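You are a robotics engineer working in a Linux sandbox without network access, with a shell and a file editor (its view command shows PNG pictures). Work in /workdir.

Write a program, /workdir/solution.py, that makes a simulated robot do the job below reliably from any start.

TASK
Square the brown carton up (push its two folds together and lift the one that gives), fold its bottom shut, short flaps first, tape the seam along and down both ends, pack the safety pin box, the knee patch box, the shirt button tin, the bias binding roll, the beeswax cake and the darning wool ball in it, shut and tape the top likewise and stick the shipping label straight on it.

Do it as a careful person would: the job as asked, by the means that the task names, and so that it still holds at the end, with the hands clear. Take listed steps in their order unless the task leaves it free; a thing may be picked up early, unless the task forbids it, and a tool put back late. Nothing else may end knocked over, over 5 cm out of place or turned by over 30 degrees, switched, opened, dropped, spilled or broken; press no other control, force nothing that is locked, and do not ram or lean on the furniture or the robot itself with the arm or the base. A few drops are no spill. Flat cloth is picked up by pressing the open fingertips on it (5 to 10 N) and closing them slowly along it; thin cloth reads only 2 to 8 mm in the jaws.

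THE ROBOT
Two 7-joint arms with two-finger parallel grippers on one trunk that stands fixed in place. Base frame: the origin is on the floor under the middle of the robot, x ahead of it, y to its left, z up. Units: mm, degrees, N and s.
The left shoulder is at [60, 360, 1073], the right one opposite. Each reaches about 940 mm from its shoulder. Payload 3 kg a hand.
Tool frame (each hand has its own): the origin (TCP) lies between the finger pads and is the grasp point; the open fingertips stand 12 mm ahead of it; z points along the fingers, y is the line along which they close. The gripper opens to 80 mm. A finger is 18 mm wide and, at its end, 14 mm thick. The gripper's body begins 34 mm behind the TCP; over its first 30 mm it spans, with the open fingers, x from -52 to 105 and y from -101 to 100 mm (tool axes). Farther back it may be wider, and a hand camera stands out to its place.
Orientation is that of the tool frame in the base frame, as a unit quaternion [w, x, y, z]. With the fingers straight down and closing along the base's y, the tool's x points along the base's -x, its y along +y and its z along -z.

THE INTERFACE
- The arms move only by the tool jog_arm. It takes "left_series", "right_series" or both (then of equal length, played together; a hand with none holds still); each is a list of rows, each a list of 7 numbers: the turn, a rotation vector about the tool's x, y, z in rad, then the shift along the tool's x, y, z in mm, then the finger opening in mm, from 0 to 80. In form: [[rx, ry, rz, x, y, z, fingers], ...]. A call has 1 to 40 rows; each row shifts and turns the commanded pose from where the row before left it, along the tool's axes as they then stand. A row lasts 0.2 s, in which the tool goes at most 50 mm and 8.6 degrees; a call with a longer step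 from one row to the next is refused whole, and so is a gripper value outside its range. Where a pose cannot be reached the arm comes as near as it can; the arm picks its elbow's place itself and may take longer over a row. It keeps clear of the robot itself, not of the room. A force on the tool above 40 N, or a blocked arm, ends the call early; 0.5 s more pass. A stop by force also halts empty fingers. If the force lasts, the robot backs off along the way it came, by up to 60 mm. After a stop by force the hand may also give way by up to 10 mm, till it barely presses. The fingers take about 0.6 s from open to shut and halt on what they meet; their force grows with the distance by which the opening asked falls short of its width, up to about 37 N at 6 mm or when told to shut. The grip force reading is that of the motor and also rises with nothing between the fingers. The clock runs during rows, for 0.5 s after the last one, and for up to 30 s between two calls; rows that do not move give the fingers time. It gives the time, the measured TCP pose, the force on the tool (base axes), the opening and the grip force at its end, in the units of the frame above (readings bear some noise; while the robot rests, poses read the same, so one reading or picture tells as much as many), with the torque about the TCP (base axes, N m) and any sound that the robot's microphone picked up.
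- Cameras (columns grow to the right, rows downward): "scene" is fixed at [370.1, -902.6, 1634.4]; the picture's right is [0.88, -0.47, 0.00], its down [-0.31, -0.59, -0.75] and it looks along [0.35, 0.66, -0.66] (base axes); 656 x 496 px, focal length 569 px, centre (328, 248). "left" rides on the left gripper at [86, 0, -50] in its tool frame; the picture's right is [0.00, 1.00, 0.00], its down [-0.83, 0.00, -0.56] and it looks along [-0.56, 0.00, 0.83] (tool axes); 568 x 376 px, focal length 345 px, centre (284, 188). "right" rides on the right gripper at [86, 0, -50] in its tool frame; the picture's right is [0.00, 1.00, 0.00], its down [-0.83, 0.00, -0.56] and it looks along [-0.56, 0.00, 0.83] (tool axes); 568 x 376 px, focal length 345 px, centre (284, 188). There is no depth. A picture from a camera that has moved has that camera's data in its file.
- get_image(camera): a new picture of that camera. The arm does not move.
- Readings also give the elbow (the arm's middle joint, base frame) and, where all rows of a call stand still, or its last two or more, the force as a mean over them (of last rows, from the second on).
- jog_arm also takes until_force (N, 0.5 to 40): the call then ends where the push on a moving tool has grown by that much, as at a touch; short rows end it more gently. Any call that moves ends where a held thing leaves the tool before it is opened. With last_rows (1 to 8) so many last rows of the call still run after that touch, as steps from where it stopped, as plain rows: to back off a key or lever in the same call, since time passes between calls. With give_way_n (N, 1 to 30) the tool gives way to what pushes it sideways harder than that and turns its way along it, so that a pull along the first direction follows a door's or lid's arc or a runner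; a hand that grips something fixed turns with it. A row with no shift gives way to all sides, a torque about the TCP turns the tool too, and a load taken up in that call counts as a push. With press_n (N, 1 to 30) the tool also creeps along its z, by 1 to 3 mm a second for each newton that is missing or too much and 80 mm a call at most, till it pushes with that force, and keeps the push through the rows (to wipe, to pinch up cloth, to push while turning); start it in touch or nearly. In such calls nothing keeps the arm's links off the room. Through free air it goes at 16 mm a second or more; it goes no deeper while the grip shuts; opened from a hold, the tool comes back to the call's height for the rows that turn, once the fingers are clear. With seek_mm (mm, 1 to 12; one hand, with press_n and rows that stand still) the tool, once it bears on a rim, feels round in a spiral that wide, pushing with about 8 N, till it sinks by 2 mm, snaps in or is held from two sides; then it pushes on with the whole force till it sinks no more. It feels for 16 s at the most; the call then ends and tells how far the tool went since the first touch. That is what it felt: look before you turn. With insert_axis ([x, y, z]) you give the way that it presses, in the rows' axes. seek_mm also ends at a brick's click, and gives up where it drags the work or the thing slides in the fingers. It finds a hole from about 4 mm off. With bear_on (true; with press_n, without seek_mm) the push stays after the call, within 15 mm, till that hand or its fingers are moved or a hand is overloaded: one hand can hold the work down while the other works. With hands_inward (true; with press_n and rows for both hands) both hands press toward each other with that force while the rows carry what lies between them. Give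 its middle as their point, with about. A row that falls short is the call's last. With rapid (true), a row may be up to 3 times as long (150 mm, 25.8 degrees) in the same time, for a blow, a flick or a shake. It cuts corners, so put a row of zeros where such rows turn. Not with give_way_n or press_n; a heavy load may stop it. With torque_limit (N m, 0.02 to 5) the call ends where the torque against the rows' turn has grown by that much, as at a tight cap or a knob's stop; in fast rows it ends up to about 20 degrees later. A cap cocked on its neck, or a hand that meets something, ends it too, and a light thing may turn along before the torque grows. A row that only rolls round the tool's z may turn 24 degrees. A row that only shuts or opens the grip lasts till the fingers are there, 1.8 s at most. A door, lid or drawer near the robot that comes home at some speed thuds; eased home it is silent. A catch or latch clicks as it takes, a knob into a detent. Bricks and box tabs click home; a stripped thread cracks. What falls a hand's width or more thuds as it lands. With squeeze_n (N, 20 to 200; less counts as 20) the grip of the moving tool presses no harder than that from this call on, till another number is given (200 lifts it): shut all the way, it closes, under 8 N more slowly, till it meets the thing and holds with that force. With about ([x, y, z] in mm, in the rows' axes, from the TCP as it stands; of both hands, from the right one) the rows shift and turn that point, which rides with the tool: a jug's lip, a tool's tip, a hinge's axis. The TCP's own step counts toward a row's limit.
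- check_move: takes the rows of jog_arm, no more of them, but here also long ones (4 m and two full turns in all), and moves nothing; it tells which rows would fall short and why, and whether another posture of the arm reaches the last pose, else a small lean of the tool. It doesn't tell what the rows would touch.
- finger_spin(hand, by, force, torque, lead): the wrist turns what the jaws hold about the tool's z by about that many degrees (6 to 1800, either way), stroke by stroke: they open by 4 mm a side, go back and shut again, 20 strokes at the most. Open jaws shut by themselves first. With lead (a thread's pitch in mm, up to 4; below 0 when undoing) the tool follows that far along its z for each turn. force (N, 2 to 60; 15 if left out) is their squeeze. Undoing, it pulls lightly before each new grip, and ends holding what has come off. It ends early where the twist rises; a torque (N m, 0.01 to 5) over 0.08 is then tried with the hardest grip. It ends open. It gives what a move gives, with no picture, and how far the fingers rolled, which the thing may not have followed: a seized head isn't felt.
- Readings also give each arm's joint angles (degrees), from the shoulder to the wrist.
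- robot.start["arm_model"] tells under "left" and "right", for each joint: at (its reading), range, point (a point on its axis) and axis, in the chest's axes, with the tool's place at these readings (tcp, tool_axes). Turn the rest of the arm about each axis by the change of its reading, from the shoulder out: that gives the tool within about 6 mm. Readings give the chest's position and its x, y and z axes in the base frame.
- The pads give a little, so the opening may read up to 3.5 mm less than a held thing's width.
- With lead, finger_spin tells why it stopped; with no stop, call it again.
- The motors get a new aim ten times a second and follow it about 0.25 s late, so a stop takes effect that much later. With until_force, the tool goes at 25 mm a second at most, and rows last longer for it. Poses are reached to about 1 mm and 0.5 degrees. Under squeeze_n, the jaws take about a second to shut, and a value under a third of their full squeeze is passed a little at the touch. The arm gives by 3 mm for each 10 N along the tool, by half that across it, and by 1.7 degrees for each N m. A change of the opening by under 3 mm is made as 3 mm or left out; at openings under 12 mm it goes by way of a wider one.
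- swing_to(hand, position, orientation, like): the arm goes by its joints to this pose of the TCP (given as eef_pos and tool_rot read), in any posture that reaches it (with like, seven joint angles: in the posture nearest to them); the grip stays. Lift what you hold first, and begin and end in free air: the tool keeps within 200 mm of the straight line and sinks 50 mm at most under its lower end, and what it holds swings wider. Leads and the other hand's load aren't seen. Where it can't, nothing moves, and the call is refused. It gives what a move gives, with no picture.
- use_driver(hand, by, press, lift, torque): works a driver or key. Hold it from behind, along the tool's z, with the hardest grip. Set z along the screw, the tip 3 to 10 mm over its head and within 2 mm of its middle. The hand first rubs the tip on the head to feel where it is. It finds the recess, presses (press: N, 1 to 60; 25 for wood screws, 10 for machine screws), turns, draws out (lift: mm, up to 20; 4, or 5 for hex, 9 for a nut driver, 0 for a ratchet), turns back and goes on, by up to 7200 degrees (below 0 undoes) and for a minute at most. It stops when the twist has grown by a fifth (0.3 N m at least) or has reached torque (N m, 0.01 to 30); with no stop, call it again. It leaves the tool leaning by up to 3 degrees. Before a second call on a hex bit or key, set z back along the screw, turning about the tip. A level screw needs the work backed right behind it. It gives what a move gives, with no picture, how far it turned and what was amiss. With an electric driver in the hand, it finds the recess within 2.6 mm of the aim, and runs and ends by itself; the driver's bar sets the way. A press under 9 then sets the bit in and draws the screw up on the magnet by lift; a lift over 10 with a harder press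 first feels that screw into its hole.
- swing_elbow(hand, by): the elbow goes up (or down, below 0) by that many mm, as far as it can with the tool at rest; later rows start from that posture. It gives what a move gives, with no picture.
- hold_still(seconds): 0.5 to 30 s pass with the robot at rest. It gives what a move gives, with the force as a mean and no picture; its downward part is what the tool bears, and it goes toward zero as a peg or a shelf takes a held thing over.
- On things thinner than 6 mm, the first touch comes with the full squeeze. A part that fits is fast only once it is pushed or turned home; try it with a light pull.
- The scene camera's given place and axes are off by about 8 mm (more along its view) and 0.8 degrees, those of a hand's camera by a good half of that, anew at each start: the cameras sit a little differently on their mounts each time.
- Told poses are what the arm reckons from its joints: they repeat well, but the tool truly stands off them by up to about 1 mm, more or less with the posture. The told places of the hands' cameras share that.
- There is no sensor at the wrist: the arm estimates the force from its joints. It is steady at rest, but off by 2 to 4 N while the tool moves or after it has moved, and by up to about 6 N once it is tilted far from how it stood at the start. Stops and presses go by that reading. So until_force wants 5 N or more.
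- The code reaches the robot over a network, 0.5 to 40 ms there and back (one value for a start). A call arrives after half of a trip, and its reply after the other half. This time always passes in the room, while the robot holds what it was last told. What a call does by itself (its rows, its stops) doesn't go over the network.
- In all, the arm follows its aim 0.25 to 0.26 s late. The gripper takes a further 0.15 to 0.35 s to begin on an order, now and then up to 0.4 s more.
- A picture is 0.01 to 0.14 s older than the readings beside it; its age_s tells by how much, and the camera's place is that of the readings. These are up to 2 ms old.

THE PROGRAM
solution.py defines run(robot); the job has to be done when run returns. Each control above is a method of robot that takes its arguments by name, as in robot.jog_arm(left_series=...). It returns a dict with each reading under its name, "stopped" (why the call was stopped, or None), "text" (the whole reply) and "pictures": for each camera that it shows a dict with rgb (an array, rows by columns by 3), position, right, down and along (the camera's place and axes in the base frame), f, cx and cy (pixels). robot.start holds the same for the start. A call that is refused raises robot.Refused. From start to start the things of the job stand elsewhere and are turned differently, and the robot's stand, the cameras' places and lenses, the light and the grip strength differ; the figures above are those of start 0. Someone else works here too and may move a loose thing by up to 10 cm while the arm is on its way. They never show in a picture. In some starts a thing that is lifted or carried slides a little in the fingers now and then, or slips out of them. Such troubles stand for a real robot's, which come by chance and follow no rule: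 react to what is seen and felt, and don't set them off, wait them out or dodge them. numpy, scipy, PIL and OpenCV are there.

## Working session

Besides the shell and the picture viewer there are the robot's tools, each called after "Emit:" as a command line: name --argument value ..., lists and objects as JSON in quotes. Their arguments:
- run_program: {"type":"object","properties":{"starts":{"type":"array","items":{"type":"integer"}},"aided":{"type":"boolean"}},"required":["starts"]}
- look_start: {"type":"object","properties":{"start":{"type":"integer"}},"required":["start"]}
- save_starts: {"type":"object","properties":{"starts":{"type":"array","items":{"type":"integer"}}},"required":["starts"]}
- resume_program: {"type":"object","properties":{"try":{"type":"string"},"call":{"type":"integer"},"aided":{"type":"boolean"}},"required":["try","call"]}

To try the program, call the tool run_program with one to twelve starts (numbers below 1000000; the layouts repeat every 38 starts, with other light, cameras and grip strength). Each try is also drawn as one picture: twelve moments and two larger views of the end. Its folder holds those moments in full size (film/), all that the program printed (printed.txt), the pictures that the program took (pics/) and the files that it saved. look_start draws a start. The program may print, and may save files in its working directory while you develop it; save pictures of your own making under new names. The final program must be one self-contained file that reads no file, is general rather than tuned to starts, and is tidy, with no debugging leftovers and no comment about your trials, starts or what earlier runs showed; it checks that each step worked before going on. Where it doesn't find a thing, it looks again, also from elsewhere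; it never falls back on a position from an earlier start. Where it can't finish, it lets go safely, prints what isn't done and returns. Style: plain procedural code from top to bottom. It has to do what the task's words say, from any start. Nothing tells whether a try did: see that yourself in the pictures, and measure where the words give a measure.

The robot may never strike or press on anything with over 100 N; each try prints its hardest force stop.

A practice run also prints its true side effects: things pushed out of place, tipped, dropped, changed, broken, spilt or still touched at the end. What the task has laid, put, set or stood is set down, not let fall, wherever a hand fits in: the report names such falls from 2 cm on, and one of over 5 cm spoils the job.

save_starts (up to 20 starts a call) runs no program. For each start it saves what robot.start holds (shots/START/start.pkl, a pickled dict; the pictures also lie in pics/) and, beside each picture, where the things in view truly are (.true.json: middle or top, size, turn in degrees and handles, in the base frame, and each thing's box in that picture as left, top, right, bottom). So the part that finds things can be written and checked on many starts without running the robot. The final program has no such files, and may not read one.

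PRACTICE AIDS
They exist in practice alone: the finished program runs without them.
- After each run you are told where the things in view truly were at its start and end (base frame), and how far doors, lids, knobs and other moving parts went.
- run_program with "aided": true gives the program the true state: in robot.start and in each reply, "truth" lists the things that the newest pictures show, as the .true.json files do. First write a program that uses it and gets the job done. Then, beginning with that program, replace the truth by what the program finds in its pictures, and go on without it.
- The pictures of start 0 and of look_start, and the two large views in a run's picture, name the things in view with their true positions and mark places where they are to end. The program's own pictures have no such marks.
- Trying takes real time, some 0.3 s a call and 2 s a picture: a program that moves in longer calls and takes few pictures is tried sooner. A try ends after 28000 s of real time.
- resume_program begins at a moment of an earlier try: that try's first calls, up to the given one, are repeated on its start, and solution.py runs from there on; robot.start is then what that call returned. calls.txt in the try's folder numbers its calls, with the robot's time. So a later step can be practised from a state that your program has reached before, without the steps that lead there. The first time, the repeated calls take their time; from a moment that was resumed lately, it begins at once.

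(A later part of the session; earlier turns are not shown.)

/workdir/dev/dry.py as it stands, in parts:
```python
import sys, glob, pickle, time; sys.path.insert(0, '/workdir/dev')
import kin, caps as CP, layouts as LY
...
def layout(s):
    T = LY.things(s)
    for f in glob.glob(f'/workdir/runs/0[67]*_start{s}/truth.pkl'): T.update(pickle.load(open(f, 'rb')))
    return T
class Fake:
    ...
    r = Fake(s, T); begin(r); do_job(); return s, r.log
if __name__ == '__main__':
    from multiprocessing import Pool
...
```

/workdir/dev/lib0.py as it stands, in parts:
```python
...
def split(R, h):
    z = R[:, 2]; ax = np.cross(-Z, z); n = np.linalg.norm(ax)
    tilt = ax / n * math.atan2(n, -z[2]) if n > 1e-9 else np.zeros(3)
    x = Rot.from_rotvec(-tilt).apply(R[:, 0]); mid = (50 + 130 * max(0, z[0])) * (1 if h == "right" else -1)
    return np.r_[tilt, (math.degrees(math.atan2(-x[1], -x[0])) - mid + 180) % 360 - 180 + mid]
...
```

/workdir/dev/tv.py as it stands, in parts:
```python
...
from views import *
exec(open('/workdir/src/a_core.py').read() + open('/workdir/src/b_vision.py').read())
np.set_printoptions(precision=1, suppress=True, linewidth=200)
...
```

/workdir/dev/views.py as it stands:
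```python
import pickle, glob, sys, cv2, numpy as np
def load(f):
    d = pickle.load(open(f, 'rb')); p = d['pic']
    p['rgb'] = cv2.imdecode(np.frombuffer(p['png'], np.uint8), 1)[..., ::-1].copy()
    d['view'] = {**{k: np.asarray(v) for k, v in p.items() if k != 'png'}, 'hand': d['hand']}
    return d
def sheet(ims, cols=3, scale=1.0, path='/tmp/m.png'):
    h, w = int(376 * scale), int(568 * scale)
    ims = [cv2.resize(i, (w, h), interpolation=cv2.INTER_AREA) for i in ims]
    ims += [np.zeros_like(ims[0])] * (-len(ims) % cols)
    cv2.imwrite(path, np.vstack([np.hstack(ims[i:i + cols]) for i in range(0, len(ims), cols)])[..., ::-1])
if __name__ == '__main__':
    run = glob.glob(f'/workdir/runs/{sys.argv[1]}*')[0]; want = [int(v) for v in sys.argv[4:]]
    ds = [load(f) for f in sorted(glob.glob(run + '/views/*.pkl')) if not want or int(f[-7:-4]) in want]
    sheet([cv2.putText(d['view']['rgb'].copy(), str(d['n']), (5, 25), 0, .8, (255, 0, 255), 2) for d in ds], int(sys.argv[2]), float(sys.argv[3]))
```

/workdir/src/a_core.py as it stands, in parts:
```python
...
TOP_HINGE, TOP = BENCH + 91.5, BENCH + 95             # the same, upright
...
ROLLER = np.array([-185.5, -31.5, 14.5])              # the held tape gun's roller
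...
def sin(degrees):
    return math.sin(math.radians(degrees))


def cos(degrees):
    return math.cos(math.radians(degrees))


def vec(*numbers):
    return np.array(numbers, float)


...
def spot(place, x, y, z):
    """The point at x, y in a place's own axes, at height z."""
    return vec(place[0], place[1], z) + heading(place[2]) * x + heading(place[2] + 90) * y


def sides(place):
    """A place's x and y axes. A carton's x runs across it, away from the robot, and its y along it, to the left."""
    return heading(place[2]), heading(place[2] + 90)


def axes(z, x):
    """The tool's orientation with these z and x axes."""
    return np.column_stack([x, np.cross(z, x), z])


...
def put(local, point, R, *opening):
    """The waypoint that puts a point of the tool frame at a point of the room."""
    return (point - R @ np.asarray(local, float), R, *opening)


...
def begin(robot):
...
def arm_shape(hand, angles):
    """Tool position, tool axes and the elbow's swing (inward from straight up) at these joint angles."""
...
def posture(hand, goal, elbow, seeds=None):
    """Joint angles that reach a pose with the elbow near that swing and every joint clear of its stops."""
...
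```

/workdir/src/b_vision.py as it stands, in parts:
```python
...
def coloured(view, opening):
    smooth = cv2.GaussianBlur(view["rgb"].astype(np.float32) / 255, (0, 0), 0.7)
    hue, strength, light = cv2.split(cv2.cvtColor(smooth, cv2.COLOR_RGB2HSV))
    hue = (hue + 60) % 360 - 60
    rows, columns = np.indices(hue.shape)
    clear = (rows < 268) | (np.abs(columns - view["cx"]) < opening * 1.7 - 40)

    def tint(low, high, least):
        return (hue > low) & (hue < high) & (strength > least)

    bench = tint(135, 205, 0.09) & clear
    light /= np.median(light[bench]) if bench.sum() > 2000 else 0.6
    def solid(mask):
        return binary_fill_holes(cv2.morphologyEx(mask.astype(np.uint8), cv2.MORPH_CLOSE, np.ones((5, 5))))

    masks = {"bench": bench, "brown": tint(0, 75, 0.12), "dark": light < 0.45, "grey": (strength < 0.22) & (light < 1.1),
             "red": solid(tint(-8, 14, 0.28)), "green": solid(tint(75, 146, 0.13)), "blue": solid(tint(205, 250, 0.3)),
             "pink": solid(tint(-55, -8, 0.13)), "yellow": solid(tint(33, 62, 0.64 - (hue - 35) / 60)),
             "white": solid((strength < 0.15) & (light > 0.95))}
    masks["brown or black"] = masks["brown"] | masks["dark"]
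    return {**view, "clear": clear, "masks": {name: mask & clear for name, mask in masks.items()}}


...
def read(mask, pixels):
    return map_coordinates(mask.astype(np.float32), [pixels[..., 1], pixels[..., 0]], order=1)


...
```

View /workdir/start0/pics/000_scene.png

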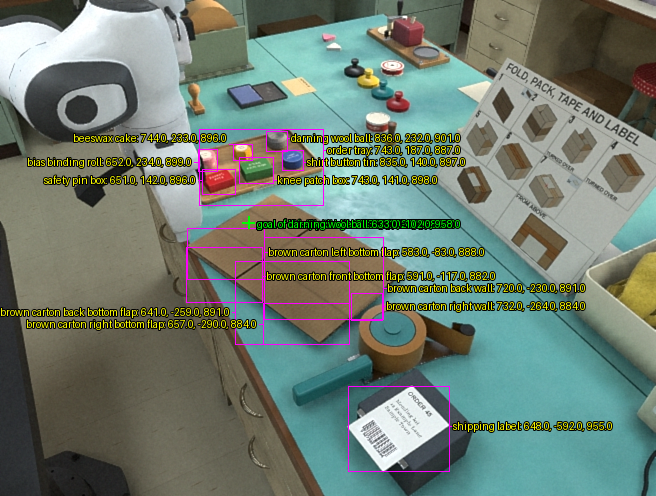

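```bash
cd /workdir && export OMP_NUM_THREADS=1 && time python3 dev/dry.py "[8]" 12 tape_seam take_label stick_label | cut -c1-200 | head -120
```

```text
   tape_seam:342@486 swing r [ 616. -330. 1346.] [  71.  -50.  -54.  129. -134.   33.  -89.] -53
   tape_seam:343@486 r [ 616. -180. 1188.] q[  91.  -36.  -64.  140. -146.   56.  -62.] e-35
   tape_seam:344@486 r [ 616. -158. 1188.] q[  95.  -33.  -64.  139. -144.   57.  -61.] e-33
   tape_seam:345@486 r [ 616. -150. 1188.] q[  96.  -32.  -64.  138. -143.   58.  -61.] e-32
   tape_seam:346@486 r [ 616.  -94. 1249.] q[ 100.  -27.  -61.  130. -132.   56.  -72.] e-27
   tape_seam:350@486 l [ 630.   61. 1103.] q[ 29.  15.  -2.  94.   3.  69. -64.] e1
   tape_seam:351@486 l [ 600.  450. 1230.] q[  10.   -2.  -20.   97.    2.   85. -100.] e-1
   tape_seam:352@486 swing l [ 580.  500. 1250.] [-54. -21.  31. 119.  24.  58. -31.] 15
   tape_seam:353@486 r [ 616.  219. 1190.] q[  91.   39.  -52.   84.  -81.   39. -116.] e31
   tape_seam:356@486 r [ 616.  230. 1193.] q[  90.   41.  -51.   82.  -80.   40. -123.] e32
   tape_seam:357@486 swing r [ 616.  230. 1193.] [ 101.   56.  -75.   84.  -54.   26. -130.] 56
   tape_seam:357@486 swing r [ 616.  230. 1193.] [ 104.   75.  -91.   88.  -10.   17. -155.] 80
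   tape_seam:358@486 r [ 616.  270. 1122.] q[ 101.   79.  -86.   79.  -15.   22. -165.] e80
   tape_seam:361@486 l [ 617.  -95. 1076.] q[-88. -42. 114.  91.  31.  55.  24.] e39
   tape_seam:362@486 l [ 617.  -95. 1057.] q[-88. -42. 115.  92.  32.  53.  23.] e39
   tape_seam:364@486 r [ 616.  268. 1137.] q[ 101.   80.  -87.   79.  -12.   22. -159.] e81
   tape_seam:365@486 r [ 616.  268. 1089.] q[ 101.   84.  -87.   80.  -11.   21. -155.] e84
   tape_seam:368@486 r [ 616.  236. 1131.] q[ 104.   82.  -90.   88.   -6.   16. -145.] e84
   tape_seam:372@486 r [ 616.  293. 1141.] q[  97.   79.  -86.   71.  -11.   27. -160.] e80
   tape_seam:373@486 l [ 617.  -95. 1076.] q[-88. -42. 114.  91.  31.  55.  24.] e39
   tape_seam:374@486 l [ 580.  500. 1250.] q[-48. -20.  27. 119.  21.  57. -29.] e12
   tape_seam:375@486 r [ 616.  288. 1201.] q[  97.   74.  -86.   69.  -12.   28. -165.] e77
   tape_seam:376@486 swing r [ 616.  288. 1201.] [  90.   56.  -61.   66.  -54.   37. -147.] 48
   tape_seam:376@486 swing r [ 616.  288. 1201.] [  74.   44.  -26.   64.  -83.   51. -141.] 19
   tape_seam:376@486 swing r [ 616.  288. 1201.] [  49.   42.   15.   64. -108.   65. -143.] -11
   tape_seam:376@486 swing r [ 616.  288. 1201.] [  29.   52.   52.   66. -132.   77. -149.] -40
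   tape_seam:377@486 r [ 616. -260. 1346.] q[ -14.  -23.   19.  119. -151.    8.  -27.] e10
   tape_seam:342@516 swing r [ 616. -330. 1273.] [  73.  -54.  -59.  137. -146.   37.  -81.] -55
   tape_seam:343@516 r [ 616. -180. 1115.] q[ 102.  -39.  -77.  144. -155.   65.  -58.] e-39
   tape_seam:344@516 r [ 616. -158. 1115.] q[ 106.  -37.  -78.  143. -153.   66.  -57.] e-37
   tape_seam:345@516 r [ 616. -150. 1115.] q[ 108.  -36.  -79.  142. -152.   67.  -57.] e-37
   tape_seam:346@516 r [ 616.  -94. 1176.] q[ 112.  -32.  -73.  135. -141.   65.  -67.] e-33
   tape_seam:350@516 l [ 630.   61. 1031.] q[ 32.  18.  -6. 101.   5.  60. -66.] e2
   tape_seam:351@516 l [ 600.  450. 1230.] q[  13.   -2.  -23.   97.    2.   85. -100.] e-1
   tape_seam:352@516 swing l [ 580.  500. 1250.] [-54. -21.  31. 119.  24.  58. -31.] 15
   tape_seam:353@516 r [ 616.  219. 1117.] q[ 163.  -72.  -91.  113. -163.   86. -137.] e-74
   tape_seam:356@516 r [ 616.  230. 1120.] q[ 163.  -98.  -16.  112. -163.  144. -208.] e-155
   tape_seam:357@516 swing r [ 616.  230. 1120.] [ 161.  -96.   -7.  117. -161.  158. -206.] -166
   tape_seam:357@516 swing r [ 616.  230. 1120.] [ 161.  -68.  -93.  115. -161.   83. -138.] -69
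   tape_seam:357@516 swing r [ 616.  230. 1120.] [ 161.  -76.  -87.  115. -161.   95. -145.] -79
   tape_seam:357@516 swing r [ 616.  230. 1120.] [ 161.  -89.  -73.  121. -161.  113. -158.] -96
   tape_seam:357@516 swing r [ 616.  230. 1120.] [ 161.  -76.  -87.  115. -161.   95. -145.] -79
   tape_seam:357@516 swing r [ 616.  230. 1120.] [ 161.  -68.  -93.  115. -161.   83. -138.] -69
   tape_seam:357@516 swing r [ 616.  230. 1120.] [ 161.  -89.  -73.  121. -161.  114. -159.] -96
   tape_seam:358@516 r [ 616.  270. 1049.] q[ 163.  -77.  -95.  113. -163.   90. -160.] e-77
   tape_seam:361@516 l [ 617.  -95. 1003.] q[-89. -45. 118.  95.  35.  48.  22.] e40
   tape_seam:362@516 l [617. -95. 984.] q[-90. -47. 119.  96.  36.  46.  22.] e40
   tape_seam:364@516 r [ 616.  268. 1064.] q[ 163.  -77.  -91.  114. -163.   84. -154.] e-78
   tape_seam:365@516 r [ 616.  268. 1016.] q[ 163.  -71. -100.  115. -163.   80. -143.] e-68
   tape_seam:368@516 r [ 616.  236. 1058.] q[ 163.  -98.  -43.  105. -163.  134. -208.] e-126
   tape_seam:372@516 r [ 616.  293. 1068.] q[ 163.  -98.  -59.  118. -163.  124. -180.] e-112
   tape_seam:373@516 l [ 617.  -95. 1003.] q[-89. -45. 118.  95.  35.  48.  22.] e40
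   tape_seam:374@516 l [ 580.  500. 1250.] q[-49. -20.  27. 119.  21.  57. -29.] e12
   tape_seam:375@516 r [ 616.  288. 1128.] q[ 163.  -72.  -90.  113. -163.   82. -152.] e-74
   tape_seam:376@516 swing r [ 616.  288. 1128.] [ 161.  -96.  -19.  125. -161.  148. -199.] -143
   tape_seam:377@516 r [ 616. -260. 1273.] q[ 119.   37. -119.  152.  -18.  -32. -141.] e34
   take_label:435@520 swing r [ 627. -566. 1114.] [ -12.    1.   -9.  115.    7.   50. -116.] 0
   take_label:441@520 swing r [ 562. -507. 1065.] [ 36. -23. -58. 150. -22.   6. -96.] -20
   take_label:442@520 r [ 587. -506.  969.] q[  90.  -30. -109.  152.    0.  -32. -126.] e-29
   take_label:443@520 r [ 618. -506.  962.] q[ 100.  -32. -117.  147.    1.  -32. -125.] e-28
   take_label:444@520 r [ 618. -506.  962.] q[ 100.  -32. -117.  147.    1.  -32. -125.] e-28
   take_label:446@520 r [ 618. -506.  975.] q[  98.  -30. -114.  147.    0.  -30. -124.] e-27
   take_label:447@520 r [ 602. -506. 1005.] q[  86.  -32. -103.  151.    0.  -32. -126.] e-31
   take_label:448@520 r [ 592. -506. 1155.] q[  33.  -25.  -48.  147.    3.   -3. -115.] e-20
   stick_label:461@521 swing r [ 630.  -35. 1155.] [  17.    8.    2.  106.   62.   61. -191.] 0
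   stick_label:462@521 r [ 630.  -35. 1095.] q[  17.   12.    2.  110.   65.   58. -198.] e-0
   stick_label:463@521 r [ 630.  -57. 1003.] q[  21.   16.    0.  112.   53.   49. -195.] e-0
   stick_label:464@521 swing l [ 630.  108. 1152.] [ 16.   6.   2. 102.  26.  66. -82.] 0
   stick_label:465@521 l [630.  46. 990.] q[ 20.  18.   6. 110.  30.  45. -86.] e-2
   stick_label:466@521 l [630.  46. 980.] q[ 20.  19.   6. 110.  31.  44. -86.] e-2
   stick_label:467@521 r [ 630.  -57. 1003.] q[  21.   16.    0.  112.   53.   49. -195.] e-0
   stick_label:468@521 r [ 630.  -90. 1003.] q[  19.   15.   -1.  114.   53.   51. -197.] e0
   stick_label:469@521 r [ 630. -265. 1175.] q[  10.    2.  -10.  104.   31.   76. -188.] e0
   stick_label:470@521 l [630. -34. 983.] q[ 25.  25.   7. 102.  27.  43. -77.] e-3
   stick_label:470@521 l [630. -52. 990.] q[ 26.  26.   7. 100.  26.  44. -75.] e-3
   stick_label:471@521 l [ 630.   98. 1182.] q[ 17.   6.   2.  98.  25.  69. -79.] e-0
take_gun:315@486          obs r         3 label feeder/hand  1: [8]
take_gun:316@486          obs r         3 label feeder/hand  1: [8]
tape_seam:346@486         arms         -3 wrist/body  1: [8]
tape_seam:350@486         arms          2 wrist/body  1: [8]
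tape_seam:361@486         arms          8 elbow/fore0  1: [8]
tape_seam:362@486         arms          3 elbow/fore0  1: [8]
tape_seam:364@486         arms        -10 elbow/fore0  1: [8]
tape_seam:365@486         arms          2 elbow/fore0  1: [8]
tape_seam:372@486         arms          2 elbow/fore0  1: [8]
tape_seam:373@486         arms          4 elbow/fore0  1: [8]
put_gun_back:325@486      obs r         3 label feeder/hand  1: [8]
put_gun_back:326@486      obs r         3 label feeder/hand  1: [8]
tip_over:284@489          obs r         3 gun roll/hand  1: [8]
drag_round:264@496        arms          2 wrist/body  1: [8]
do_job:497@497            arms          2 wrist/body  1: [8]
do_job:498@498            arms         -3 wrist/body  1: [8]
look_at_carton:-1@499     arms          7 body/fing  1: [8]
take_near_flap:135@509    arms          6 body/fing  1: [8]
take_near_flap:136@509    arms         -2 wrist/body  1: [8]
take_near_flap:137@509    arms         -3 wrist/body  1: [8]
pinch:108@509             arms          2 wrist/body  1: [8]
drag_round:264@509        arms          1 wrist/body  1: [8]
take_gun:315@516          obs r         3 label feeder/hand  1: [8]
take_gun:316@516          obs r         3 label feeder/hand  1: [8]
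tape_seam:346@516         arms         -5 wrist/body  1: [8]
tape_seam:350@516         arms          1 wrist/body  1: [8]
tape_seam:353@516         REACH r   -3756 [ 163.  -98.  -44.  111. -163.  125. -208.]  1: [8]
tape_seam:353@516         slack r       2 j1 [ 163.  -37. -104.  115. -137.   79.  -99.]  1: [8]
tape_seam:356@516         REACH r   -6413 [ 163.  -98.  -16.  112. -163.  144. -208.]  1: [8]
tape_seam:356@516         slack r       2 j1 [ 163.  -74.  -91.  112. -163.   90. -140.]  1: [8]
posture:-316@516          REACH posture   -99   1: [8]
tape_seam:357@516         REACH r   -7078 [ 161.  -96.   -7.  117. -161.  158. -206.]  1: [8]
tape_seam:357@516         slack r       6 j1 [ 161.  -96.   -7.  117. -161.  158. -206.]  1: [8]
tape_seam:358@516         REACH r   -2966 [ 163.  -98.  -58.  123. -163.  126. -174.]  1: [8]
tape_seam:358@516         slack r       2 j1 [ 163.  -98.  -58.  123. -163.  126. -174.]  1: [8]
tape_seam:361@516         arms        -68 wrist/fore2  1: [8]
tape_seam:362@516         arms        -64 wrist/fore2  1: [8]
tape_seam:364@516         REACH r   -6456 [ 163.  -98.  -23.  108. -163.  143. -208.]  1: [8]
tape_seam:364@516         arms        -37 wrist/fore1  1: [8]
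tape_seam:364@516         slack r       2 j1 [ 163.  -71.  -96.  114. -163.   81. -156.]  1: [8]
tape_seam:365@516         REACH r   -3113 [ 163.  -98.  -67.  109. -163.  115. -193.]  1: [8]
tape_seam:365@516         arms        -49 wrist/fore2  1: [8]
tape_seam:365@516         slack r       2 j1 [ 163.  -75.  -95.  113. -163.   88. -149.]  1: [8]
tape_seam:368@516         REACH r   -5035 [ 163.  -98.  -41.  105. -163.  135. -208.]  1: [8]
real	0m15.755s
user	0m15.514s
sys	0m0.154s
```

```bash
cd /workdir && export OMP_NUM_THREADS=1 && cat > dev/elb.py <<'EOF'
import sys; sys.argv=['x']; sys.path.insert(0,'/workdir/dev')
exec(open('/workdir/dev/dry.py').read().split("if __name__")[0])
VERB=[]
r=Fake(8,layout(8)); begin(r)
def scan(hand, goal, seeds=None):
    out=[]
    for e in range(-100,101,20):
        try: q=posture(hand,goal,e,seeds or [vec(b,j2,j3,100,t,60,-100) for b,j2,j3 in((0,30,0),(0,50,50),(70,50,-60)) for t in (-130,-20)])
        except Exception as x: out.append(f"{e}: none"); continue
        p,R,ee=arm_shape(hand,q)
        out.append(f"{e}:{ee:.0f} {q} {'MISS' if np.linalg.norm(p-goal[0])>2 else ''}")
    return out
for top in (TOP,):
  box=vec(630,-15,0); across,along=sides(box)
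  def roller(a,h,pitch): return put(ROLLER, spot(box,0,a,top+h), axes(across, along*cos(pitch)+Z*sin(pitch)))
  for w in ((-300,110,85),(-120,-48,85),(-80,12,80),(0,11,55),(100,10,35)):
    print(top,w, roller(*w)[0])
    for l in scan('right',roller(*w)): print('   ',l)
EOF
python3 dev/elb.py; grep -n "swing\|set_elbow\|like" dev/e4[0-7].py dev/e3[5-9].py | cut -c1-230 | head -40
```

```text
975.0 (-300, 110, 85) [ 616. -330. 1273.]
    -100:-94 [  92.  -89.  -64.  141. -148.   58. -113.] 
    -80:-80 [  86.  -76.  -63.  140. -146.   50. -102.] 
    -60:-60 [  76.  -58.  -61.  137. -146.   40.  -85.] 
    -40:-40 [  63.  -41.  -53.  135. -149.   30.  -66.] 
    -20:-26 [  49.  -32.  -43.  133. -154.   25.  -50.] 
    0:-26 [  49.  -32.  -43.  133. -154.   24.  -50.] 
    20:-26 [  49.  -31.  -43.  133. -154.   24.  -50.] 
    40:-26 [  49.  -31.  -42.  133. -154.   24.  -50.] 
    60:-26 [  49.  -31.  -42.  132. -154.   24.  -50.] 
    80:-26 [  49.  -31.  -42.  132. -154.   24.  -50.] 
    100:-26 [  49.  -31.  -42.  132. -154.   24.  -50.] 
975.0 (-120, -48, 85) [ 616. -150. 1115.]
    -100:-44 [ 110.  -43.  -80.  143. -154.   70.  -62.] 
    -80:-44 [ 110.  -43.  -80.  143. -154.   70.  -62.] 
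    -60:-44 [ 110.  -43.  -80.  143. -154.   70.  -62.] 
    -40:-40 [ 109.  -39.  -79.  143. -153.   68.  -59.] 
    -20:-20 [ 100.  -20.  -72.  141. -147.   59.  -45.] 
    0:0 [  23.   -6.    3.  138. -144.   49.  -30.] 
    20:20 [ -50.  -20.   74.  136. -144.   39.  -15.] 
    40:40 [ -60.  -38.   81.  133. -147.   28.    5.] 
    60:55 [ -63.  -52.   83.  131. -154.   22.   23.] 
    80:55 [ -64.  -52.   83.  131. -154.   22.   23.] 
    100:55 [ -64.  -52.   83.  131. -154.   22.   24.] 
975.0 (-80, 12, 80) [ 616.  -94. 1175.]
    -100:-65 [ -58.   63.  103.  138. -154.   81.  -88.] 
    -80:-65 [ -58.   63.  103.  138. -154.   81.  -88.] 
    -60:-60 [ -59.   58.  103.  137. -152.   79.  -84.] 
    -40:-40 [ -65.   39.  105.  136. -143.   69.  -72.] 
    -20:-20 [ 103.  -20.  -67.  134. -137.   58.  -59.] 
    0:0 [  29.   -7.    3.  131. -133.   45.  -47.] 
    20:20 [ -43.  -19.   70.  129. -132.   33.  -34.] 
    40:37 [ -55.  -34.   76.  126. -134.   23.  -19.] 
    60:59 [ -63.  -55.   79.  120. -148.   10.   12.] 
    80:64 [ -64.  -58.   79.  119. -154.    8.   21.] 
    100:64 [ -64.  -58.   79.  119. -154.    8.   21.] 
975.0 (0, 11, 55) [ 616.   66. 1156.]
    -100:-64 [ -26.   62.   91.  120. -154.   92. -112.] 
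    -80:-64 [ -26.   62.   91.  120. -154.   92. -112.] 
    -60:-60 [ -25.   57.   90.  119. -151.   90. -110.] 
    -40:-40 [ -23.   39.   82.  118. -139.   80.  -98.] 
    -20:-20 [ -12.   21.   64.  116. -128.   68.  -89.] 
    0:-0 [  45.   11.    1.  114. -119.   55.  -81.] 
    20:20 [ 102.   21.  -63.  112. -110.   41.  -75.] 
    40:39 [ 112.   38.  -81.  111. -102.   27.  -69.] 
    60:53 [114.  50. -88. 110. -95.  16. -67.] 
    80:80 [ 112.   73. -100.  112.  -69.   -4.  -75.] 
    100:82 [ 112.   76. -101.  114.  -61.   -6.  -81.] 
975.0 (100, 10, 35) [ 616.  219. 1117.]
    -100:-62 [   6.   65.   76.   92. -154.   91. -132.] 
    -80:-62 [   6.   65.   76.   92. -154.   91. -132.] 
    -60:-60 [   6.   63.   75.   92. -152.   91. -131.] 
    -40:-40 [  14.   48.   58.   90. -137.   83. -121.] 
    -20:-20 [  31.   37.   33.   88. -123.   72. -114.] 
    0:0 [  56.   33.   -0.   87. -109.   61. -110.] 
    20:20 [  80.   38.  -33.   86.  -95.   49. -107.] 
    40:40 [  95.   48.  -58.   87.  -79.   36. -108.] 
    60:55 [ 101.   58.  -72.   88.  -64.   27. -112.] 
    80:63 [ 103.   64.  -78.   89.  -54.   22. -116.] 
    100:62 [ 103.   63.  -77.   89.  -55.   23. -115.] 
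dev/e45.py:8:    set_elbow("right", 80, 20)
dev/e45.py:11:    move(left=[(vec(580, 500, 1250), R1, 20)]); set_elbow("left", 15)
dev/e45.py:26:    set_elbow("right", -20); elbows()
```

```bash
cd /workdir && cat dev/e44.py dev/e45.py dev/e46.py; for r in 05[5-9] 06[0-4]; do :; done; ls runs/058_start8; cut -c1-250 runs/057_start8/log.txt | head -40
```

```text
RESUME = ("060_start8", 264)
C = vec(639, 25, 971.5); e = rot(Z, .9) @ Y; l = rot(Z, .9) @ X
def go(robot):
    begin(robot)
    B = lambda a, b, h: C + e * a + l * b + Z * (h + 3.5)
    def G(a, h, beta): return at(B(a, 0, h), tool(l, e * cosd(beta) + Z * sind(beta)), vec(-185.5, -31.5, 14.5))
    move(right=[G(113.5 + 15 * sind(t), 14 * cosd(t), 75) for t in (0, 30, 60)] + [G(135, -10, 65), G(146, -55, 55)], mm=4); carton()
    for beta in (62, 68, 74, 80, 86):
        move(right=[G(146, -55, beta)], deg=2); carton()
        if "snap" in S["r"]["text"]: break
    picture("left")
    move(right=[G(165, -55, beta), G(170, 0, 85), G(170, 60, 85)], mm=10); picture("left")
    wait(3); picture("left")
    move(right=[G(0, 80, 85)], mm=20); picture("left")
    move(left=[view_pose(vec(720, 300, 1000), vec(640, 140, 950), Z)]); picture("left")
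    move(left=[view_pose(vec(740, 240, 1020), vec(640, 150, 950), Z)]); picture("left")
RESUME = ("055_start8", 262)
C = vec(639, 25, 971.5); e = rot(Z, .9) @ Y; l = rot(Z, .9) @ X
def go(robot):
    begin(robot)
    B = lambda a, b, h: C + e * a + l * b + Z * (h + 3.5)
    def G(a, h, beta): return at(B(a, 0, h), tool(l, e * cosd(beta) + Z * sind(beta)), vec(-185.5, -31.5, 14.5))
    move(right=[G(100, 25, 30)], deg=4); elbows(); log(swivel("right", joints("right")), swivel("left", joints("left")))
    set_elbow("right", 80, 20)
    move(right=[G(108, 11, 10)], deg=4); elbows()
    R = lean(l, 20, -1); R1 = lean(X, 25, -1)
    move(left=[(vec(580, 500, 1250), R1, 20)]); set_elbow("left", 15)
    move(left=[(vec(600, 300, 1250), R1), (vec(620, 60, 1220), R1), at(B(-80, 0, 120), R, (0, 0, 12)), at(B(-80, 0, 25), R, (0, 0, 12))]); elbows(); log(swivel("right", joints("right")), swivel("left", joints("left")))
    picture("scene")
    move(left=[at(B(-80, 0, -8), R, (-9, 0, 12))], mm=4, until_force=9); carton("anchored")
    move(right=[G(113.5 - 1 + 13 * sind(t), -1 + 12 * cosd(t), 20) for t in (0, 30, 60, 90)], mm=4); carton()
    for a in (124, 122, 120): move(right=[G(a, -3, 20)])
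    move(right=[G(a, -52, 20)], mm=4); shot("down"); elbows()
    for beta in (36, 42, 48, 54):
        move(right=[G(a, -52, beta)], deg=2)
        if "snap" in S["r"]["text"]: break
    picture("scene")
    move(right=[G(140, -52, 40), G(145, 0, 20)], mm=8); carton()
    move(left=[at(B(-80, 0, 120), R, (0, 0, 12)), (vec(620, 60, 1220), R1), (vec(600, 300, 1250), R1), (vec(580, 500, 1250), R1)])
    move(right=[G(140, 50, 20), G(0, 70, 45), G(-230, 60, 85)]); elbows()
    move(left=[(vec(690, 450, 1150), DOWN), view_pose(vec(700, 330, 1020), vec(640, 140, 950), Z)]); picture("left")
    set_elbow("right", -20); elbows()
    c = vec(732, -340, 0); gx = rot(Z, 7) @ X; gy = np.cross(Z, gx)
    Rg = tool(-Z, -gx); Q = c - gx * 45 - gy * 18 + Z * 923.5
    move(right=[(Q + Z * 260, Rg)], deg=6); elbows()
    move(right=[(Q + Z * 20, Rg)], mm=25)
    move(right=[(Q, Rg)], mm=5); shot("down")
    move(right=[(None, None, 50)] * 3 + [(Q + Z * 130, Rg)]); shot("laid")
    L = vec(669, -505, 955)
    move(right=[view_pose(L + vec(-120, 0, 200), L, -X)]); picture("right"); elbows()
    move(right=[view_pose(L + vec(-170, 120, 90), L - X * 30, Z)]); picture("right"); elbows()
    log(truth(S["lastpic"]).get("label feeder"), truth(S["lastpic"]).get("shipping label"))
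RESUME = ("062_start8", 302)
C = vec(640.5, 18, 975); e = rot(Z, 1) @ Y; l = rot(Z, 1) @ X
def go(robot):
    begin(robot)
    def lab(tag):
        picture("scene"); log("   label", tag, [(n, t["centre"], t["yaw"], t.get("tilt"), t["size"]) for n, t in truth(S["lastpic"]).items() if "label" in n])
    d = rot(Z, 1) @ X; s = np.cross(Z, d); E = vec(669, -505, 955) - d * 57
    T = lambda t, d=d: tool(d * cosd(t) - Z * sind(t), np.cross(d, Z))
    move(left=[(vec(620, 330, 1150), DOWN)], right=[(E - d * 60 + Z * 90, T(40), 36)]); elbows()
    move(right=[(E - d * 25 + Z * 4, T(35))], mm=20); lab("near")
    move(right=[(E + d * 7, T(35))], mm=6); lab("in"); picture("right")
    move(right=[(None, None, 0)], squeeze_n=200); lab("pinched"); picture("right")
    move(right=[(E + d * 7 + Z * 15, T(35))], mm=4); lab("15"); picture("right")
    move(right=[(E - d * 10 + Z * 45, T(20))], mm=6); lab("45"); picture("right")
    move(right=[(E - d * 20 + Z * 130, T(20))], mm=15); lab("130"); picture("right")
calls.txt
film
film.png
log.txt
pics
printed.txt
solution.py
states.pkl
[250]  t=560 |l 641,99,987.9 e=2.7/0.3 F=0.7,0.9,5.9 g=40.0 |r 629,-185,1098.6 e=2.1/0.2 F=0.4,-0.5,-7.8 g=22.0
[251]  t=561 |l 641,99,987.9 e=2.7/0.3 F=0.5,1.4,6.2 g=40.0 |r 629,-183,1099.2 e=1.9/0.4 F=0.8,-1.2,-7.8 g=22.0
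[252]  t=562 |l 641,99,987.9 e=2.7/0.3 F=0.8,1.3,5.8 g=40.0 |r 630,-181,1099.0 e=2.5/0.8 F=1.0,-3.6,-7.4 g=22.0 <heard: rip>
[253]  t=562 |l 642,99,987.9 e=2.7/0.3 F=0.0,2.5,6.4 g=40.0 |r 630,-180,1099.3 e=3.0/1.2 F=1.7,-4.1,-7.3 g=22.0
[254]  t=563 |l 642,100,987.9 e=2.7/0.3 F=0.4,2.0,6.2 g=40.0 |r 629,-179,1099.6 e=3.4/1.3 F=1.6,-5.1,-7.2 g=22.0
[255]  t=564 |l 642,100,987.9 e=2.6/0.4 F=0.3,2.2,6.4 g=40.0 |r 630,-177,1099.3 e=3.6/1.3 F=2.5,-4.9,-7.8 g=22.0
[256]  t=564 |l 642,100,987.9 e=2.6/0.4 F=0.5,2.4,6.1 g=40.0 |r 630,-177,1101.2 e=3.9/1.3 F=1.5,-4.9,-7.1 g=22.0
[257]  t=565 |l 642,100,987.9 e=2.6/0.4 F=0.2,2.4,6.2 g=40.0 |r 630,-177,1104.7 e=3.6/1.3 F=1.6,-4.4,-8.2 g=22.0 <heard: snap, rip>
[258]  t=566 |l 642,100,987.9 e=2.6/0.4 F=0.1,2.4,6.5 g=40.0 |r 630,-176,1107.4 e=3.2/1.3 F=1.7,-4.0,-7.3 g=22.2
[259]  t=567 |l 642,100,987.9 e=2.6/0.4 F=0.9,2.2,5.4 g=40.0 |r 629,-177,1110.4 e=3.3/1.2 F=1.2,-4.0,-7.2 g=22.2
[260]  t=568 |l 642,100,987.8 e=2.6/0.4 F=0.0,2.9,6.4 g=40.0 |r 630,-176,1113.0 e=3.2/1.3 F=1.6,-4.3,-7.5 g=22.2 <heard: rip>
[261]  t=568 |l 642,100,987.8 e=2.6/0.4 F=0.1,2.5,6.1 g=40.0 |r 630,-176,1116.1 e=3.4/1.3 F=1.4,-4.7,-7.2 g=22.2
[262]  t=569 |l 642,100,987.8 e=2.6/0.4 F=0.2,2.3,6.2 g=40.0 |r 629,-176,1119.0 e=3.2/1.0 F=1.1,-4.2,-8.0 g=22.2
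[263]  t=570 |l 642,100,987.8 e=2.6/0.4 F=0.2,2.8,6.3 g=40.0 |r 629,-176,1129.2 e=2.9/1.2 F=1.2,-4.8,-6.5 g=22.2
```

```bash
cd /workdir && cat > /tmp/q.py <<'EOF'
import pickle, glob, sys, numpy as np
sys.path.insert(0,'/workdir/dev')
exec(open('/workdir/src/a_core.py').read())
class R: start=pickle.load(open('/workdir/shots/0/start.pkl','rb'))
begin(R)
for run in sys.argv[1:]:
    st=pickle.load(open(glob.glob(f'/workdir/runs/{run}_start8/states.pkl')[0],'rb'))
    print(run, min(st), max(st))
    for n in sorted(st):
        r=pickle.loads(st[n])[2]
        if 20<r['right_finger_gap']<24:
            q=np.array(r['right_joint angles']); print(n, np.round(r['right_eef_pos']), q.round(), round(arm_shape('right',q)[2]), np.round(r['right_ft_force']))
EOF
python3 /tmp/q.py 054 055 061 | head -80
```

```text
054 1 241
59 [ 592. -126. 1090.] [ 47.  18. -48. 116.  85.  98. -95.] 13 [ 3.  1. -0.]
68 [ 670. -363.  921.] [ 45.  31. -49. 112.  30.  51. -27.] 23 [-1.  1. -0.]
69 [ 670. -364. 1149.] [ 53.  17. -60.  95.  15.  78. -17.] 16 [ 0.  0. -6.]
70 [ 621. -144. 1198.] [  63.  -14.  -36.  133. -141.   43.  -44.] -9 [-0.  1. -6.]
72 [ 621. -120. 1199.] [  64.  -12.  -34.  132. -138.   44.  -46.] -8 [ 2. -0. -6.]
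73 [ 621. -116. 1199.] [  64.  -12.  -34.  131. -137.   44.  -47.] -7 [ 0. -3. -8.]
75 [ 621. -115. 1223.] [  63.  -13.  -33.  130. -134.   42.  -51.] -8 [ 1. -2. -8.]
76 [ 621. -115. 1250.] [  62.  -15.  -32.  128. -132.   40.  -55.] -9 [ 1. -3. -7.]
78 [ 619.  -72. 1266.] [  65.  -12.  -32.  124. -126.   42.  -61.] -7 [ 0. -0. -1.]
79 [ 619.  -71. 1266.] [  65.  -12.  -31.  124. -126.   42.  -61.] -7 [ 1. -0. -1.]
80 [ 619.  -71. 1266.] [  65.  -12.  -31.  124. -126.   42.  -61.] -7 [1. 1. 0.]
82 [ 615.   94. 1248.] [  68.    9.  -23.  105. -111.   46.  -87.] 4 [ 0. -1.  2.]
83 [ 608.  254. 1210.] [  71.   34.  -21.   77.  -95.   50. -116.] 12 [ 1.  0. -2.]
85 [ 604.  321. 1123.] [  70.   50.  -18.   61.  -91.   53. -146.] 14 [ 0.  1. -3.]
87 [ 603.  322. 1123.] [  70.   50.  -18.   61.  -91.   52. -146.] 14 [ 1.  0. -1.]
88 [ 604.  322. 1123.] [  70.   50.  -18.   61.  -91.   52. -146.] 14 [ 0.  1. -1.]
89 [ 603.  322. 1123.] [  70.   50.  -18.   61.  -91.   52. -146.] 14 [ 1.  1. -1.]
90 [ 603.  322. 1123.] [  70.   50.  -18.   61.  -91.   52. -146.] 14 [ 1.  0. -1.]
91 [ 604.  306. 1175.] [  70.   44.  -18.   65.  -91.   51. -127.] 13 [ 1.  1. -6.]
92 [ 605.  304. 1174.] [  70.   44.  -18.   65.  -91.   51. -128.] 13 [ 0.  2. -6.]
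93 [ 605.  303. 1173.] [  70.   44.  -18.   66.  -91.   51. -127.] 13 [ 0.  4. -6.]
94 [ 604.  301. 1173.] [  70.   43.  -18.   67.  -91.   51. -126.] 13 [ 0.  5. -6.]
95 [ 604.  300. 1174.] [  70.   43.  -19.   67.  -92.   51. -126.] 13 [ 0.  6. -7.]
96 [ 605.  298. 1174.] [  70.   42.  -19.   68.  -92.   51. -126.] 13 [ 0.  6. -7.]
97 [ 604.  296. 1174.] [  70.   42.  -19.   68.  -92.   51. -125.] 13 [ 1.  7. -6.]
98 [ 604.  294. 1174.] [  70.   42.  -19.   69.  -92.   50. -125.] 13 [ 0.  6. -6.]
99 [ 605.  292. 1174.] [  70.   41.  -19.   69.  -92.   50. -125.] 13 [ 1.  6. -6.]
100 [ 604.  290. 1174.] [  70.   41.  -19.   70.  -93.   50. -124.] 13 [ 0.  6. -6.]
101 [ 604.  290. 1152.] [  71.   42.  -20.   71.  -94.   51. -122.] 13 [-0.  5. -5.]
102 [ 604.  289. 1126.] [  71.   44.  -20.   72.  -95.   51. -119.] 14 [ 1.  5. -6.]
104 [ 606.  269. 1147.] [  71.   39.  -21.   77.  -97.   50. -111.] 13 [ 1.  5. -7.]
105 [ 607.  251. 1164.] [  72.   35.  -21.   81.  -98.   50. -104.] 12 [ 1.  6. -6.]
106 [ 606.  276. 1162.] [  71.   39.  -20.   74.  -95.   51. -108.] 13 [ 2.  0. -7.]
107 [ 606.  291. 1163.] [  70.   42.  -19.   70.  -93.   51. -110.] 13 [ 1.  0. -6.]
108 [ 605.  306. 1162.] [  70.   45.  -18.   65.  -92.   52. -112.] 13 [ 0.  0. -6.]
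109 [ 604.  321. 1162.] [  69.   48.  -17.   59.  -90.   52. -115.] 13 [ 0.  1. -7.]
110 [ 603.  336. 1163.] [  68.   52.  -16.   53.  -88.   53. -118.] 13 [ 0.  1. -8.]
111 [ 602.  350. 1163.] [  67.   57.  -14.   45.  -85.   54. -122.] 12 [ 1.  2. -7.]
112 [ 602.  355. 1091.] [  68.   62.  -15.   45.  -87.   55. -146.] 13 [ 1.  0. -6.]
113 [ 602.  355. 1090.] [  68.   62.  -15.   45.  -87.   55. -146.] 14 [ 1.  2. -7.]
114 [ 634. -223. 1292.] [  61.  -25.  -42.  127. -141.   28.  -58.] -20 [ 1.  1. -7.]
115 [ 673. -364. 1199.] [ 58.  23. -72.  86.  22.  87. -21.] 26 [-0.  1. -5.]
116 [ 673. -364. 1198.] [ 58.  23. -72.  86.  21.  87. -21.] 26 [ 1.  0. -5.]
119 [ 672. -364.  958.] [ 53.  33. -60. 110.  34.  58. -29.] 29 [-0. -1. -4.]
121 [ 673. -365.  940.] [ 53.  35. -60. 111.  37.  55. -31.] 30 [-1.  0. -2.]
123 [ 672. -365.  922.] [ 52.  36. -58. 111.  38.  53. -32.] 30 [-1. -0. -1.]
239 [ 690. -364.  922.] [  4.  24.  -5. 109.   3.  48.  -9.] 2 [-1.  0. -2.]
241 [ 692. -365.  922.] [ 46.  33. -50. 112.  36.  44. -31.] 25 [0. 2. 2.]
055 1 262
59 [ 592. -126. 1090.] [ 47.  18. -48. 116.  85.  98. -95.] 13 [ 3.  1. -0.]
68 [ 670. -363.  921.] [ 45.  31. -49. 112.  30.  51. -27.] 23 [-1.  1. -0.]
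69 [ 670. -364. 1149.] [ 53.  17. -60.  95.  15.  78. -17.] 16 [ 0.  0. -6.]
70 [ 621. -144. 1198.] [  63.  -14.  -36.  133. -141.   43.  -44.] -9 [-0.  1. -6.]
72 [ 621. -120. 1199.] [  64.  -12.  -34.  132. -138.   44.  -46.] -8 [ 2. -0. -6.]
73 [ 621. -116. 1199.] [  64.  -12.  -34.  131. -137.   44.  -47.] -7 [ 0. -3. -8.]
75 [ 621. -115. 1223.] [  63.  -13.  -33.  130. -134.   42.  -51.] -8 [ 1. -2. -8.]
76 [ 621. -115. 1250.] [  62.  -15.  -32.  128. -132.   40.  -55.] -9 [ 1. -3. -7.]
78 [ 619.  -72. 1266.] [  65.  -12.  -32.  124. -126.   42.  -61.] -7 [ 0. -0. -1.]
79 [ 619.  -71. 1266.] [  65.  -12.  -31.  124. -126.   42.  -61.] -7 [ 1. -0. -1.]
80 [ 619.  -71. 1266.] [  65.  -12.  -31.  124. -126.   42.  -61.] -7 [1. 1. 0.]
82 [ 615.   94. 1248.] [  68.    9.  -23.  105. -111.   46.  -87.] 4 [ 0. -1.  2.]
83 [ 608.  254. 1210.] [  71.   34.  -21.   77.  -95.   50. -116.] 12 [ 1.  0. -2.]
85 [ 604.  321. 1123.] [  70.   50.  -18.   61.  -91.   53. -146.] 14 [ 0.  1. -3.]
87 [ 603.  322. 1123.] [  70.   50.  -18.   61.  -91.   52. -146.] 14 [ 1.  0. -1.]
88 [ 604.  322. 1123.] [  70.   50.  -18.   61.  -91.   52. -146.] 14 [ 0.  1. -1.]
89 [ 603.  322. 1123.] [  70.   50.  -18.   61.  -91.   52. -146.] 14 [ 1.  1. -1.]
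90 [ 603.  322. 1123.] [  70.   50.  -18.   61.  -91.   52. -146.] 14 [ 1.  0. -1.]
91 [ 604.  306. 1175.] [  70.   44.  -18.   65.  -91.   51. -127.] 13 [ 1.  1. -6.]
92 [ 605.  304. 1174.] [  70.   44.  -18.   65.  -91.   51. -128.] 13 [ 0.  2. -6.]
93 [ 605.  303. 1173.] [  70.   44.  -18.   66.  -91.   51. -127.] 13 [ 0.  4. -6.]
94 [ 604.  301. 1173.] [  70.   43.  -18.   67.  -91.   51. -126.] 13 [ 0.  5. -6.]
95 [ 604.  300. 1174.] [  70.   43.  -19.   67.  -92.   51. -126.] 13 [ 0.  6. -7.]
96 [ 605.  298. 1174.] [  70.   42.  -19.   68.  -92.   51. -126.] 13 [ 0.  6. -7.]
97 [ 604.  296. 1174.] [  70.   42.  -19.   68.  -92.   51. -125.] 13 [ 1.  7. -6.]
98 [ 604.  294. 1174.] [  70.   42.  -19.   69.  -92.   50. -125.] 13 [ 0.  6. -6.]
99 [ 605.  292. 1174.] [  70.   41.  -19.   69.  -92.   50. -125.] 13 [ 1.  6. -6.]
100 [ 604.  290. 1174.] [  70.   41.  -19.   70.  -93.   50. -124.] 13 [ 0.  6. -6.]
101 [ 604.  290. 1152.] [  71.   42.  -20.   71.  -94.   51. -122.] 13 [-0.  5. -5.]
102 [ 604.  289. 1126.] [  71.   44.  -20.   72.  -95.   51. -119.] 14 [ 1.  5. -6.]
```

```bash
cd /workdir && export OMP_NUM_THREADS=1 && python3 - <<'EOF'
import re
p='src/b_vision.py'; s=open(p).read()
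s=s.replace('''    light /= np.median(light[bench]) if bench.sum() > 2000 else 0.6
    def solid(mask):
        return binary_fill_holes(cv2.morphologyEx(mask.astype(np.uint8), cv2.MORPH_CLOSE, np.ones((5, 5))))

''','''    light /= np.median(light[bench]) if bench.sum() > 2000 else 0.6
''')
s=s.replace('''    bench = tint(135''','''    def solid(mask):
        return binary_fill_holes(cv2.morphologyEx(mask.astype(np.uint8), cv2.MORPH_CLOSE, np.ones((5, 5))))

    bench = tint(135''')
open(p,'w').write(s)
EOF
cat dev/colours.py; python3 dev/tv.py '06[56]_*' 2>&1 | tail -40
```

```text
import sys; sys.path.insert(0, '/workdir/dev')
from views import *
import vis, math
def sp(c, yaw, x, y, z):
    a = math.radians(yaw); return np.array([c[0] + x*math.cos(a) - y*math.sin(a), c[1] + x*math.sin(a) + y*math.cos(a), z])
out = {}
for run in sorted(glob.glob('/workdir/runs/06[5-9]_start*')):
    T = pickle.load(open(run + '/truth.pkl', 'rb'))
    for f in sorted(glob.glob(run + '/views/*.pkl')):
        d = load(f); v = d['view']
        if d['hand'] == 'scene': continue
        hsv = cv2.cvtColor(cv2.GaussianBlur(v['rgb'], (0, 0), 1.0).astype(np.float32) / 255, cv2.COLOR_RGB2HSV)
        def take(name, P):
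            uv = vis.project(v, np.array(P)).astype(int)
            if (uv > 5).all() and (uv < (560, 270)).all() and (np.array(P) - v['position']).dot(v['along']).min() > 50:
                s = hsv[uv[:, 1], uv[:, 0]]; s[:, 0] = (s[:, 0] + 60) % 360 - 60; out.setdefault(name, []).append(np.median(s, 0))
        ring = lambda t, r, z, o=(0, 0): [sp(t['centre'], t['yaw'], o[0] + r*math.cos(k), o[1] + r*math.sin(k), z) for k in np.arange(0, 6.28, .3)]
        for n, r in (("safety pin box", 16), ("knee patch box", 16), ("shirt button tin", 16), ("bias binding roll", 21), ("beeswax cake", 19), ("darning wool ball", 12)):
            if n in T: take(n, ring(T[n], r, T[n]['foot_top_z'][1] - 3))
        take('tray', ring(T['order tray'], 15, 885, (46, 0)))
        for o in ((0, 0), (180, 60)): take('card', ring(T['brown carton'], 25, 890, o))
        take('table', ring(T['brown carton'], 15, 880, (75, 160))); take('table', ring(T['teal tape gun'], 15, 880, (-90, 45)))
        take('roll', ring(T['teal tape gun'], 46, 938, (35.5, 8.5))); take('handle', ring(T['teal tape gun'], 3, 927, (-94, -18)))
        take('label', ring(T['shipping label'], 30, 955))
for n, s in out.items():
    s = np.array(s); print(f"{n:18s}", len(s), *[f"{k} " + " ".join(f"{x:.2f}" if k != 'H' else f"{x:.0f}" for x in np.percentile(s[:, i], (0, 5, 50, 95, 100))) + " |" for i, k in enumerate('HSV')])
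_start0 flat [ 0.3 -1.  -0.6] 1.5 0.93 0.7s
_start1 flat [ 0.2 -0.3  0.4] 2.2 0.97 0.6s
start10 flat [-1.4 -0.6 -0.3] 2.3 0.96 0.7s | beeswax cake far [-0.8 -0.5  6. ]
start11 flat [-0.7 -0.4  0.4] 2.1 0.96 0.7s | beeswax cake far [-1.2  0.   9.3]
start12 flat [ 0.3 -0.3  0.5] 2.0 0.79 0.7s
start13 flat [ 0.6 -0.3  0.1] 1.8 0.87 0.7s | knee patch box far None | darning wool ball near None
_start2 flat [ 0.3  0.4 -0.1] 2.1 0.96 0.7s | safety pin box far None | beeswax cake far [ 0.5 -0.5  6.7]
_start3 flat [-0.1  0.8  0.2] 2.1 0.92 0.7s | darning wool ball near [256.4 273.7   0. ]
_start4 flat [-0.4  0.4 -0.5] 2.1 0.93 0.6s | darning wool ball near None
_start5 flat [-0.2 -0.7 -0.2] 1.8 0.81 0.6s | beeswax cake far [ 0.4 -0.3  6.9] | darning wool ball near None
_start6 flat [-0.8 -0.5  0.1] 2.0 0.89 0.7s | darning wool ball near None
_start7 flat [0.1 0.5 0.1] 2.5 0.94 0.7s | beeswax cake far [ 0.3  0.7 -5.3]
_start8 flat [ 0.6  0.4 -0.3] 2.0 0.87 0.7s | bias binding roll far None | bias binding roll near None
_start9 flat [-1.6 -0.1 -0.2] 1.8 0.98 0.6s | label far None
flat                     14 [-0.2 -0.1 -0. ] [0.7 0.5 0.3] [1.6 1.  0.6]
safety pin box far       13 [ 0.1 -0.2  0. ] [0.7 0.9 0.6] [1.2 1.9 1.6]
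knee patch box far       13 [ 0.2 -0.2 -0. ] [0.9 0.9 0.4] [2.  2.1 0.9]
shirt button tin far     14 [ 0.3 -0.   0. ] [1.3 1.  0. ] [3.4 2.6 0. ]
bias binding roll far    13 [0.2 0.1 0. ] [0.7 1.  0. ] [1.4 1.8 0. ]
beeswax cake far         9 [ 0.6 -0.2 -0.1] [0.9 1.  3.1] [1.9 2.  4.6]
darning wool ball far    14 [ 0.6 -0.1  0. ] [0.8 0.8 0. ] [2.  1.7 0. ]
tray far                 14 [-0.3 -0.3 -0. ] [1.  0.8 0.4] [2.2 1.6 0.7]
tape gun far             14 [-0.2  1.  -0.1] [1.  1.1 0.9] [1.8 2.2 1.8]
label far                13 [ 0.3 -0.2 -0.1] [0.6 0.6 0.4] [1.5 1.6 0.9]
safety pin box near      12 [ 0.4 -0.2  0.1] [0.3 1.  0.4] [1.2 2.4 0.9]
knee patch box near      12 [ 0.6 -0.2  0.1] [0.5 1.1 0.4] [1.5 2.6 0.7]
shirt button tin near    12 [ 0.3 -0.1  0. ] [0.6 0.9 0. ] [1.2 1.8 0. ]
bias binding roll near   11 [0.5 0.3 0. ] [0.6 0.8 0. ] [1.2 2.3 0. ]
beeswax cake near        12 [ 0.7 -0.  -0.5] [0.6 0.8 1. ] [1.3 2.1 2.5]
darning wool ball near   7 [ 1.5 -0.2  0. ] [1.1 0.9 0. ] [3.4 1.4 0. ]
tape gun near            12 [ 0.1  0.8 -0.4] [0.7 0.7 0.3] [1.4 2.7 0.8]
label near               12 [ 0.1 -0.3  0.2] [0.6 0.5 0.3] [1.3 1.  0.8]
```

```bash
cd /workdir && export OMP_NUM_THREADS=1 && python3 dev/colours.py; python3 - <<'EOF'
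import sys; sys.path.insert(0,'/workdir/dev')
from views import *
ims=[]
for s,k in ((13,1),(2,1),(8,1),(9,0),(3,10),(4,11)):
    fs=sorted(glob.glob(f'/workdir/runs/066_start{s}/views/*.pkl')); ims.append(load(fs[k])['view']['rgb'])
sheet(ims,3,0.9)
EOF
```

```text
card               201 H 32 33 35 38 40 | S 0.36 0.38 0.43 0.49 0.51 | V 0.36 0.44 0.54 0.66 0.74 |
table              143 H 154 161 172 179 181 | S 0.22 0.27 0.37 0.43 0.44 | V 0.45 0.50 0.64 0.79 0.88 |
roll               18 H 31 31 32 141 175 | S 0.37 0.39 0.72 0.79 0.80 | V 0.45 0.45 0.57 0.69 0.73 |
handle             23 H 168 169 177 180 181 | S 0.38 0.45 0.55 0.59 0.59 | V 0.38 0.39 0.49 0.56 0.62 |
label              31 H 0 35 75 154 180 | S 0.00 0.02 0.04 0.09 0.11 | V 0.68 0.70 0.92 0.99 1.00 |
safety pin box     39 H -2 -2 -1 2 3 | S 0.40 0.46 0.73 0.81 0.83 | V 0.54 0.56 0.66 0.85 0.87 |
knee patch box     37 H 107 114 124 133 140 | S 0.11 0.17 0.50 0.53 0.55 | V 0.38 0.40 0.47 0.83 0.86 |
shirt button tin   26 H 219 219 220 221 221 | S 0.46 0.52 0.63 0.67 0.71 | V 0.49 0.51 0.59 0.75 0.83 |
bias binding roll  33 H -27 -23 -14 13 33 | S 0.24 0.29 0.34 0.38 0.39 | V 0.59 0.65 0.80 0.98 0.99 |
beeswax cake       40 H 31 36 41 45 46 | S 0.36 0.37 0.61 0.69 0.73 | V 0.42 0.43 0.61 0.80 0.84 |
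darning wool ball  23 H 35 37 140 203 203 | S 0.02 0.02 0.04 0.14 0.14 | V 0.38 0.38 0.48 0.57 0.66 |
tray               34 H 32 33 35 39 113 | S 0.29 0.38 0.44 0.51 0.53 | V 0.38 0.44 0.61 0.75 0.78 |
```

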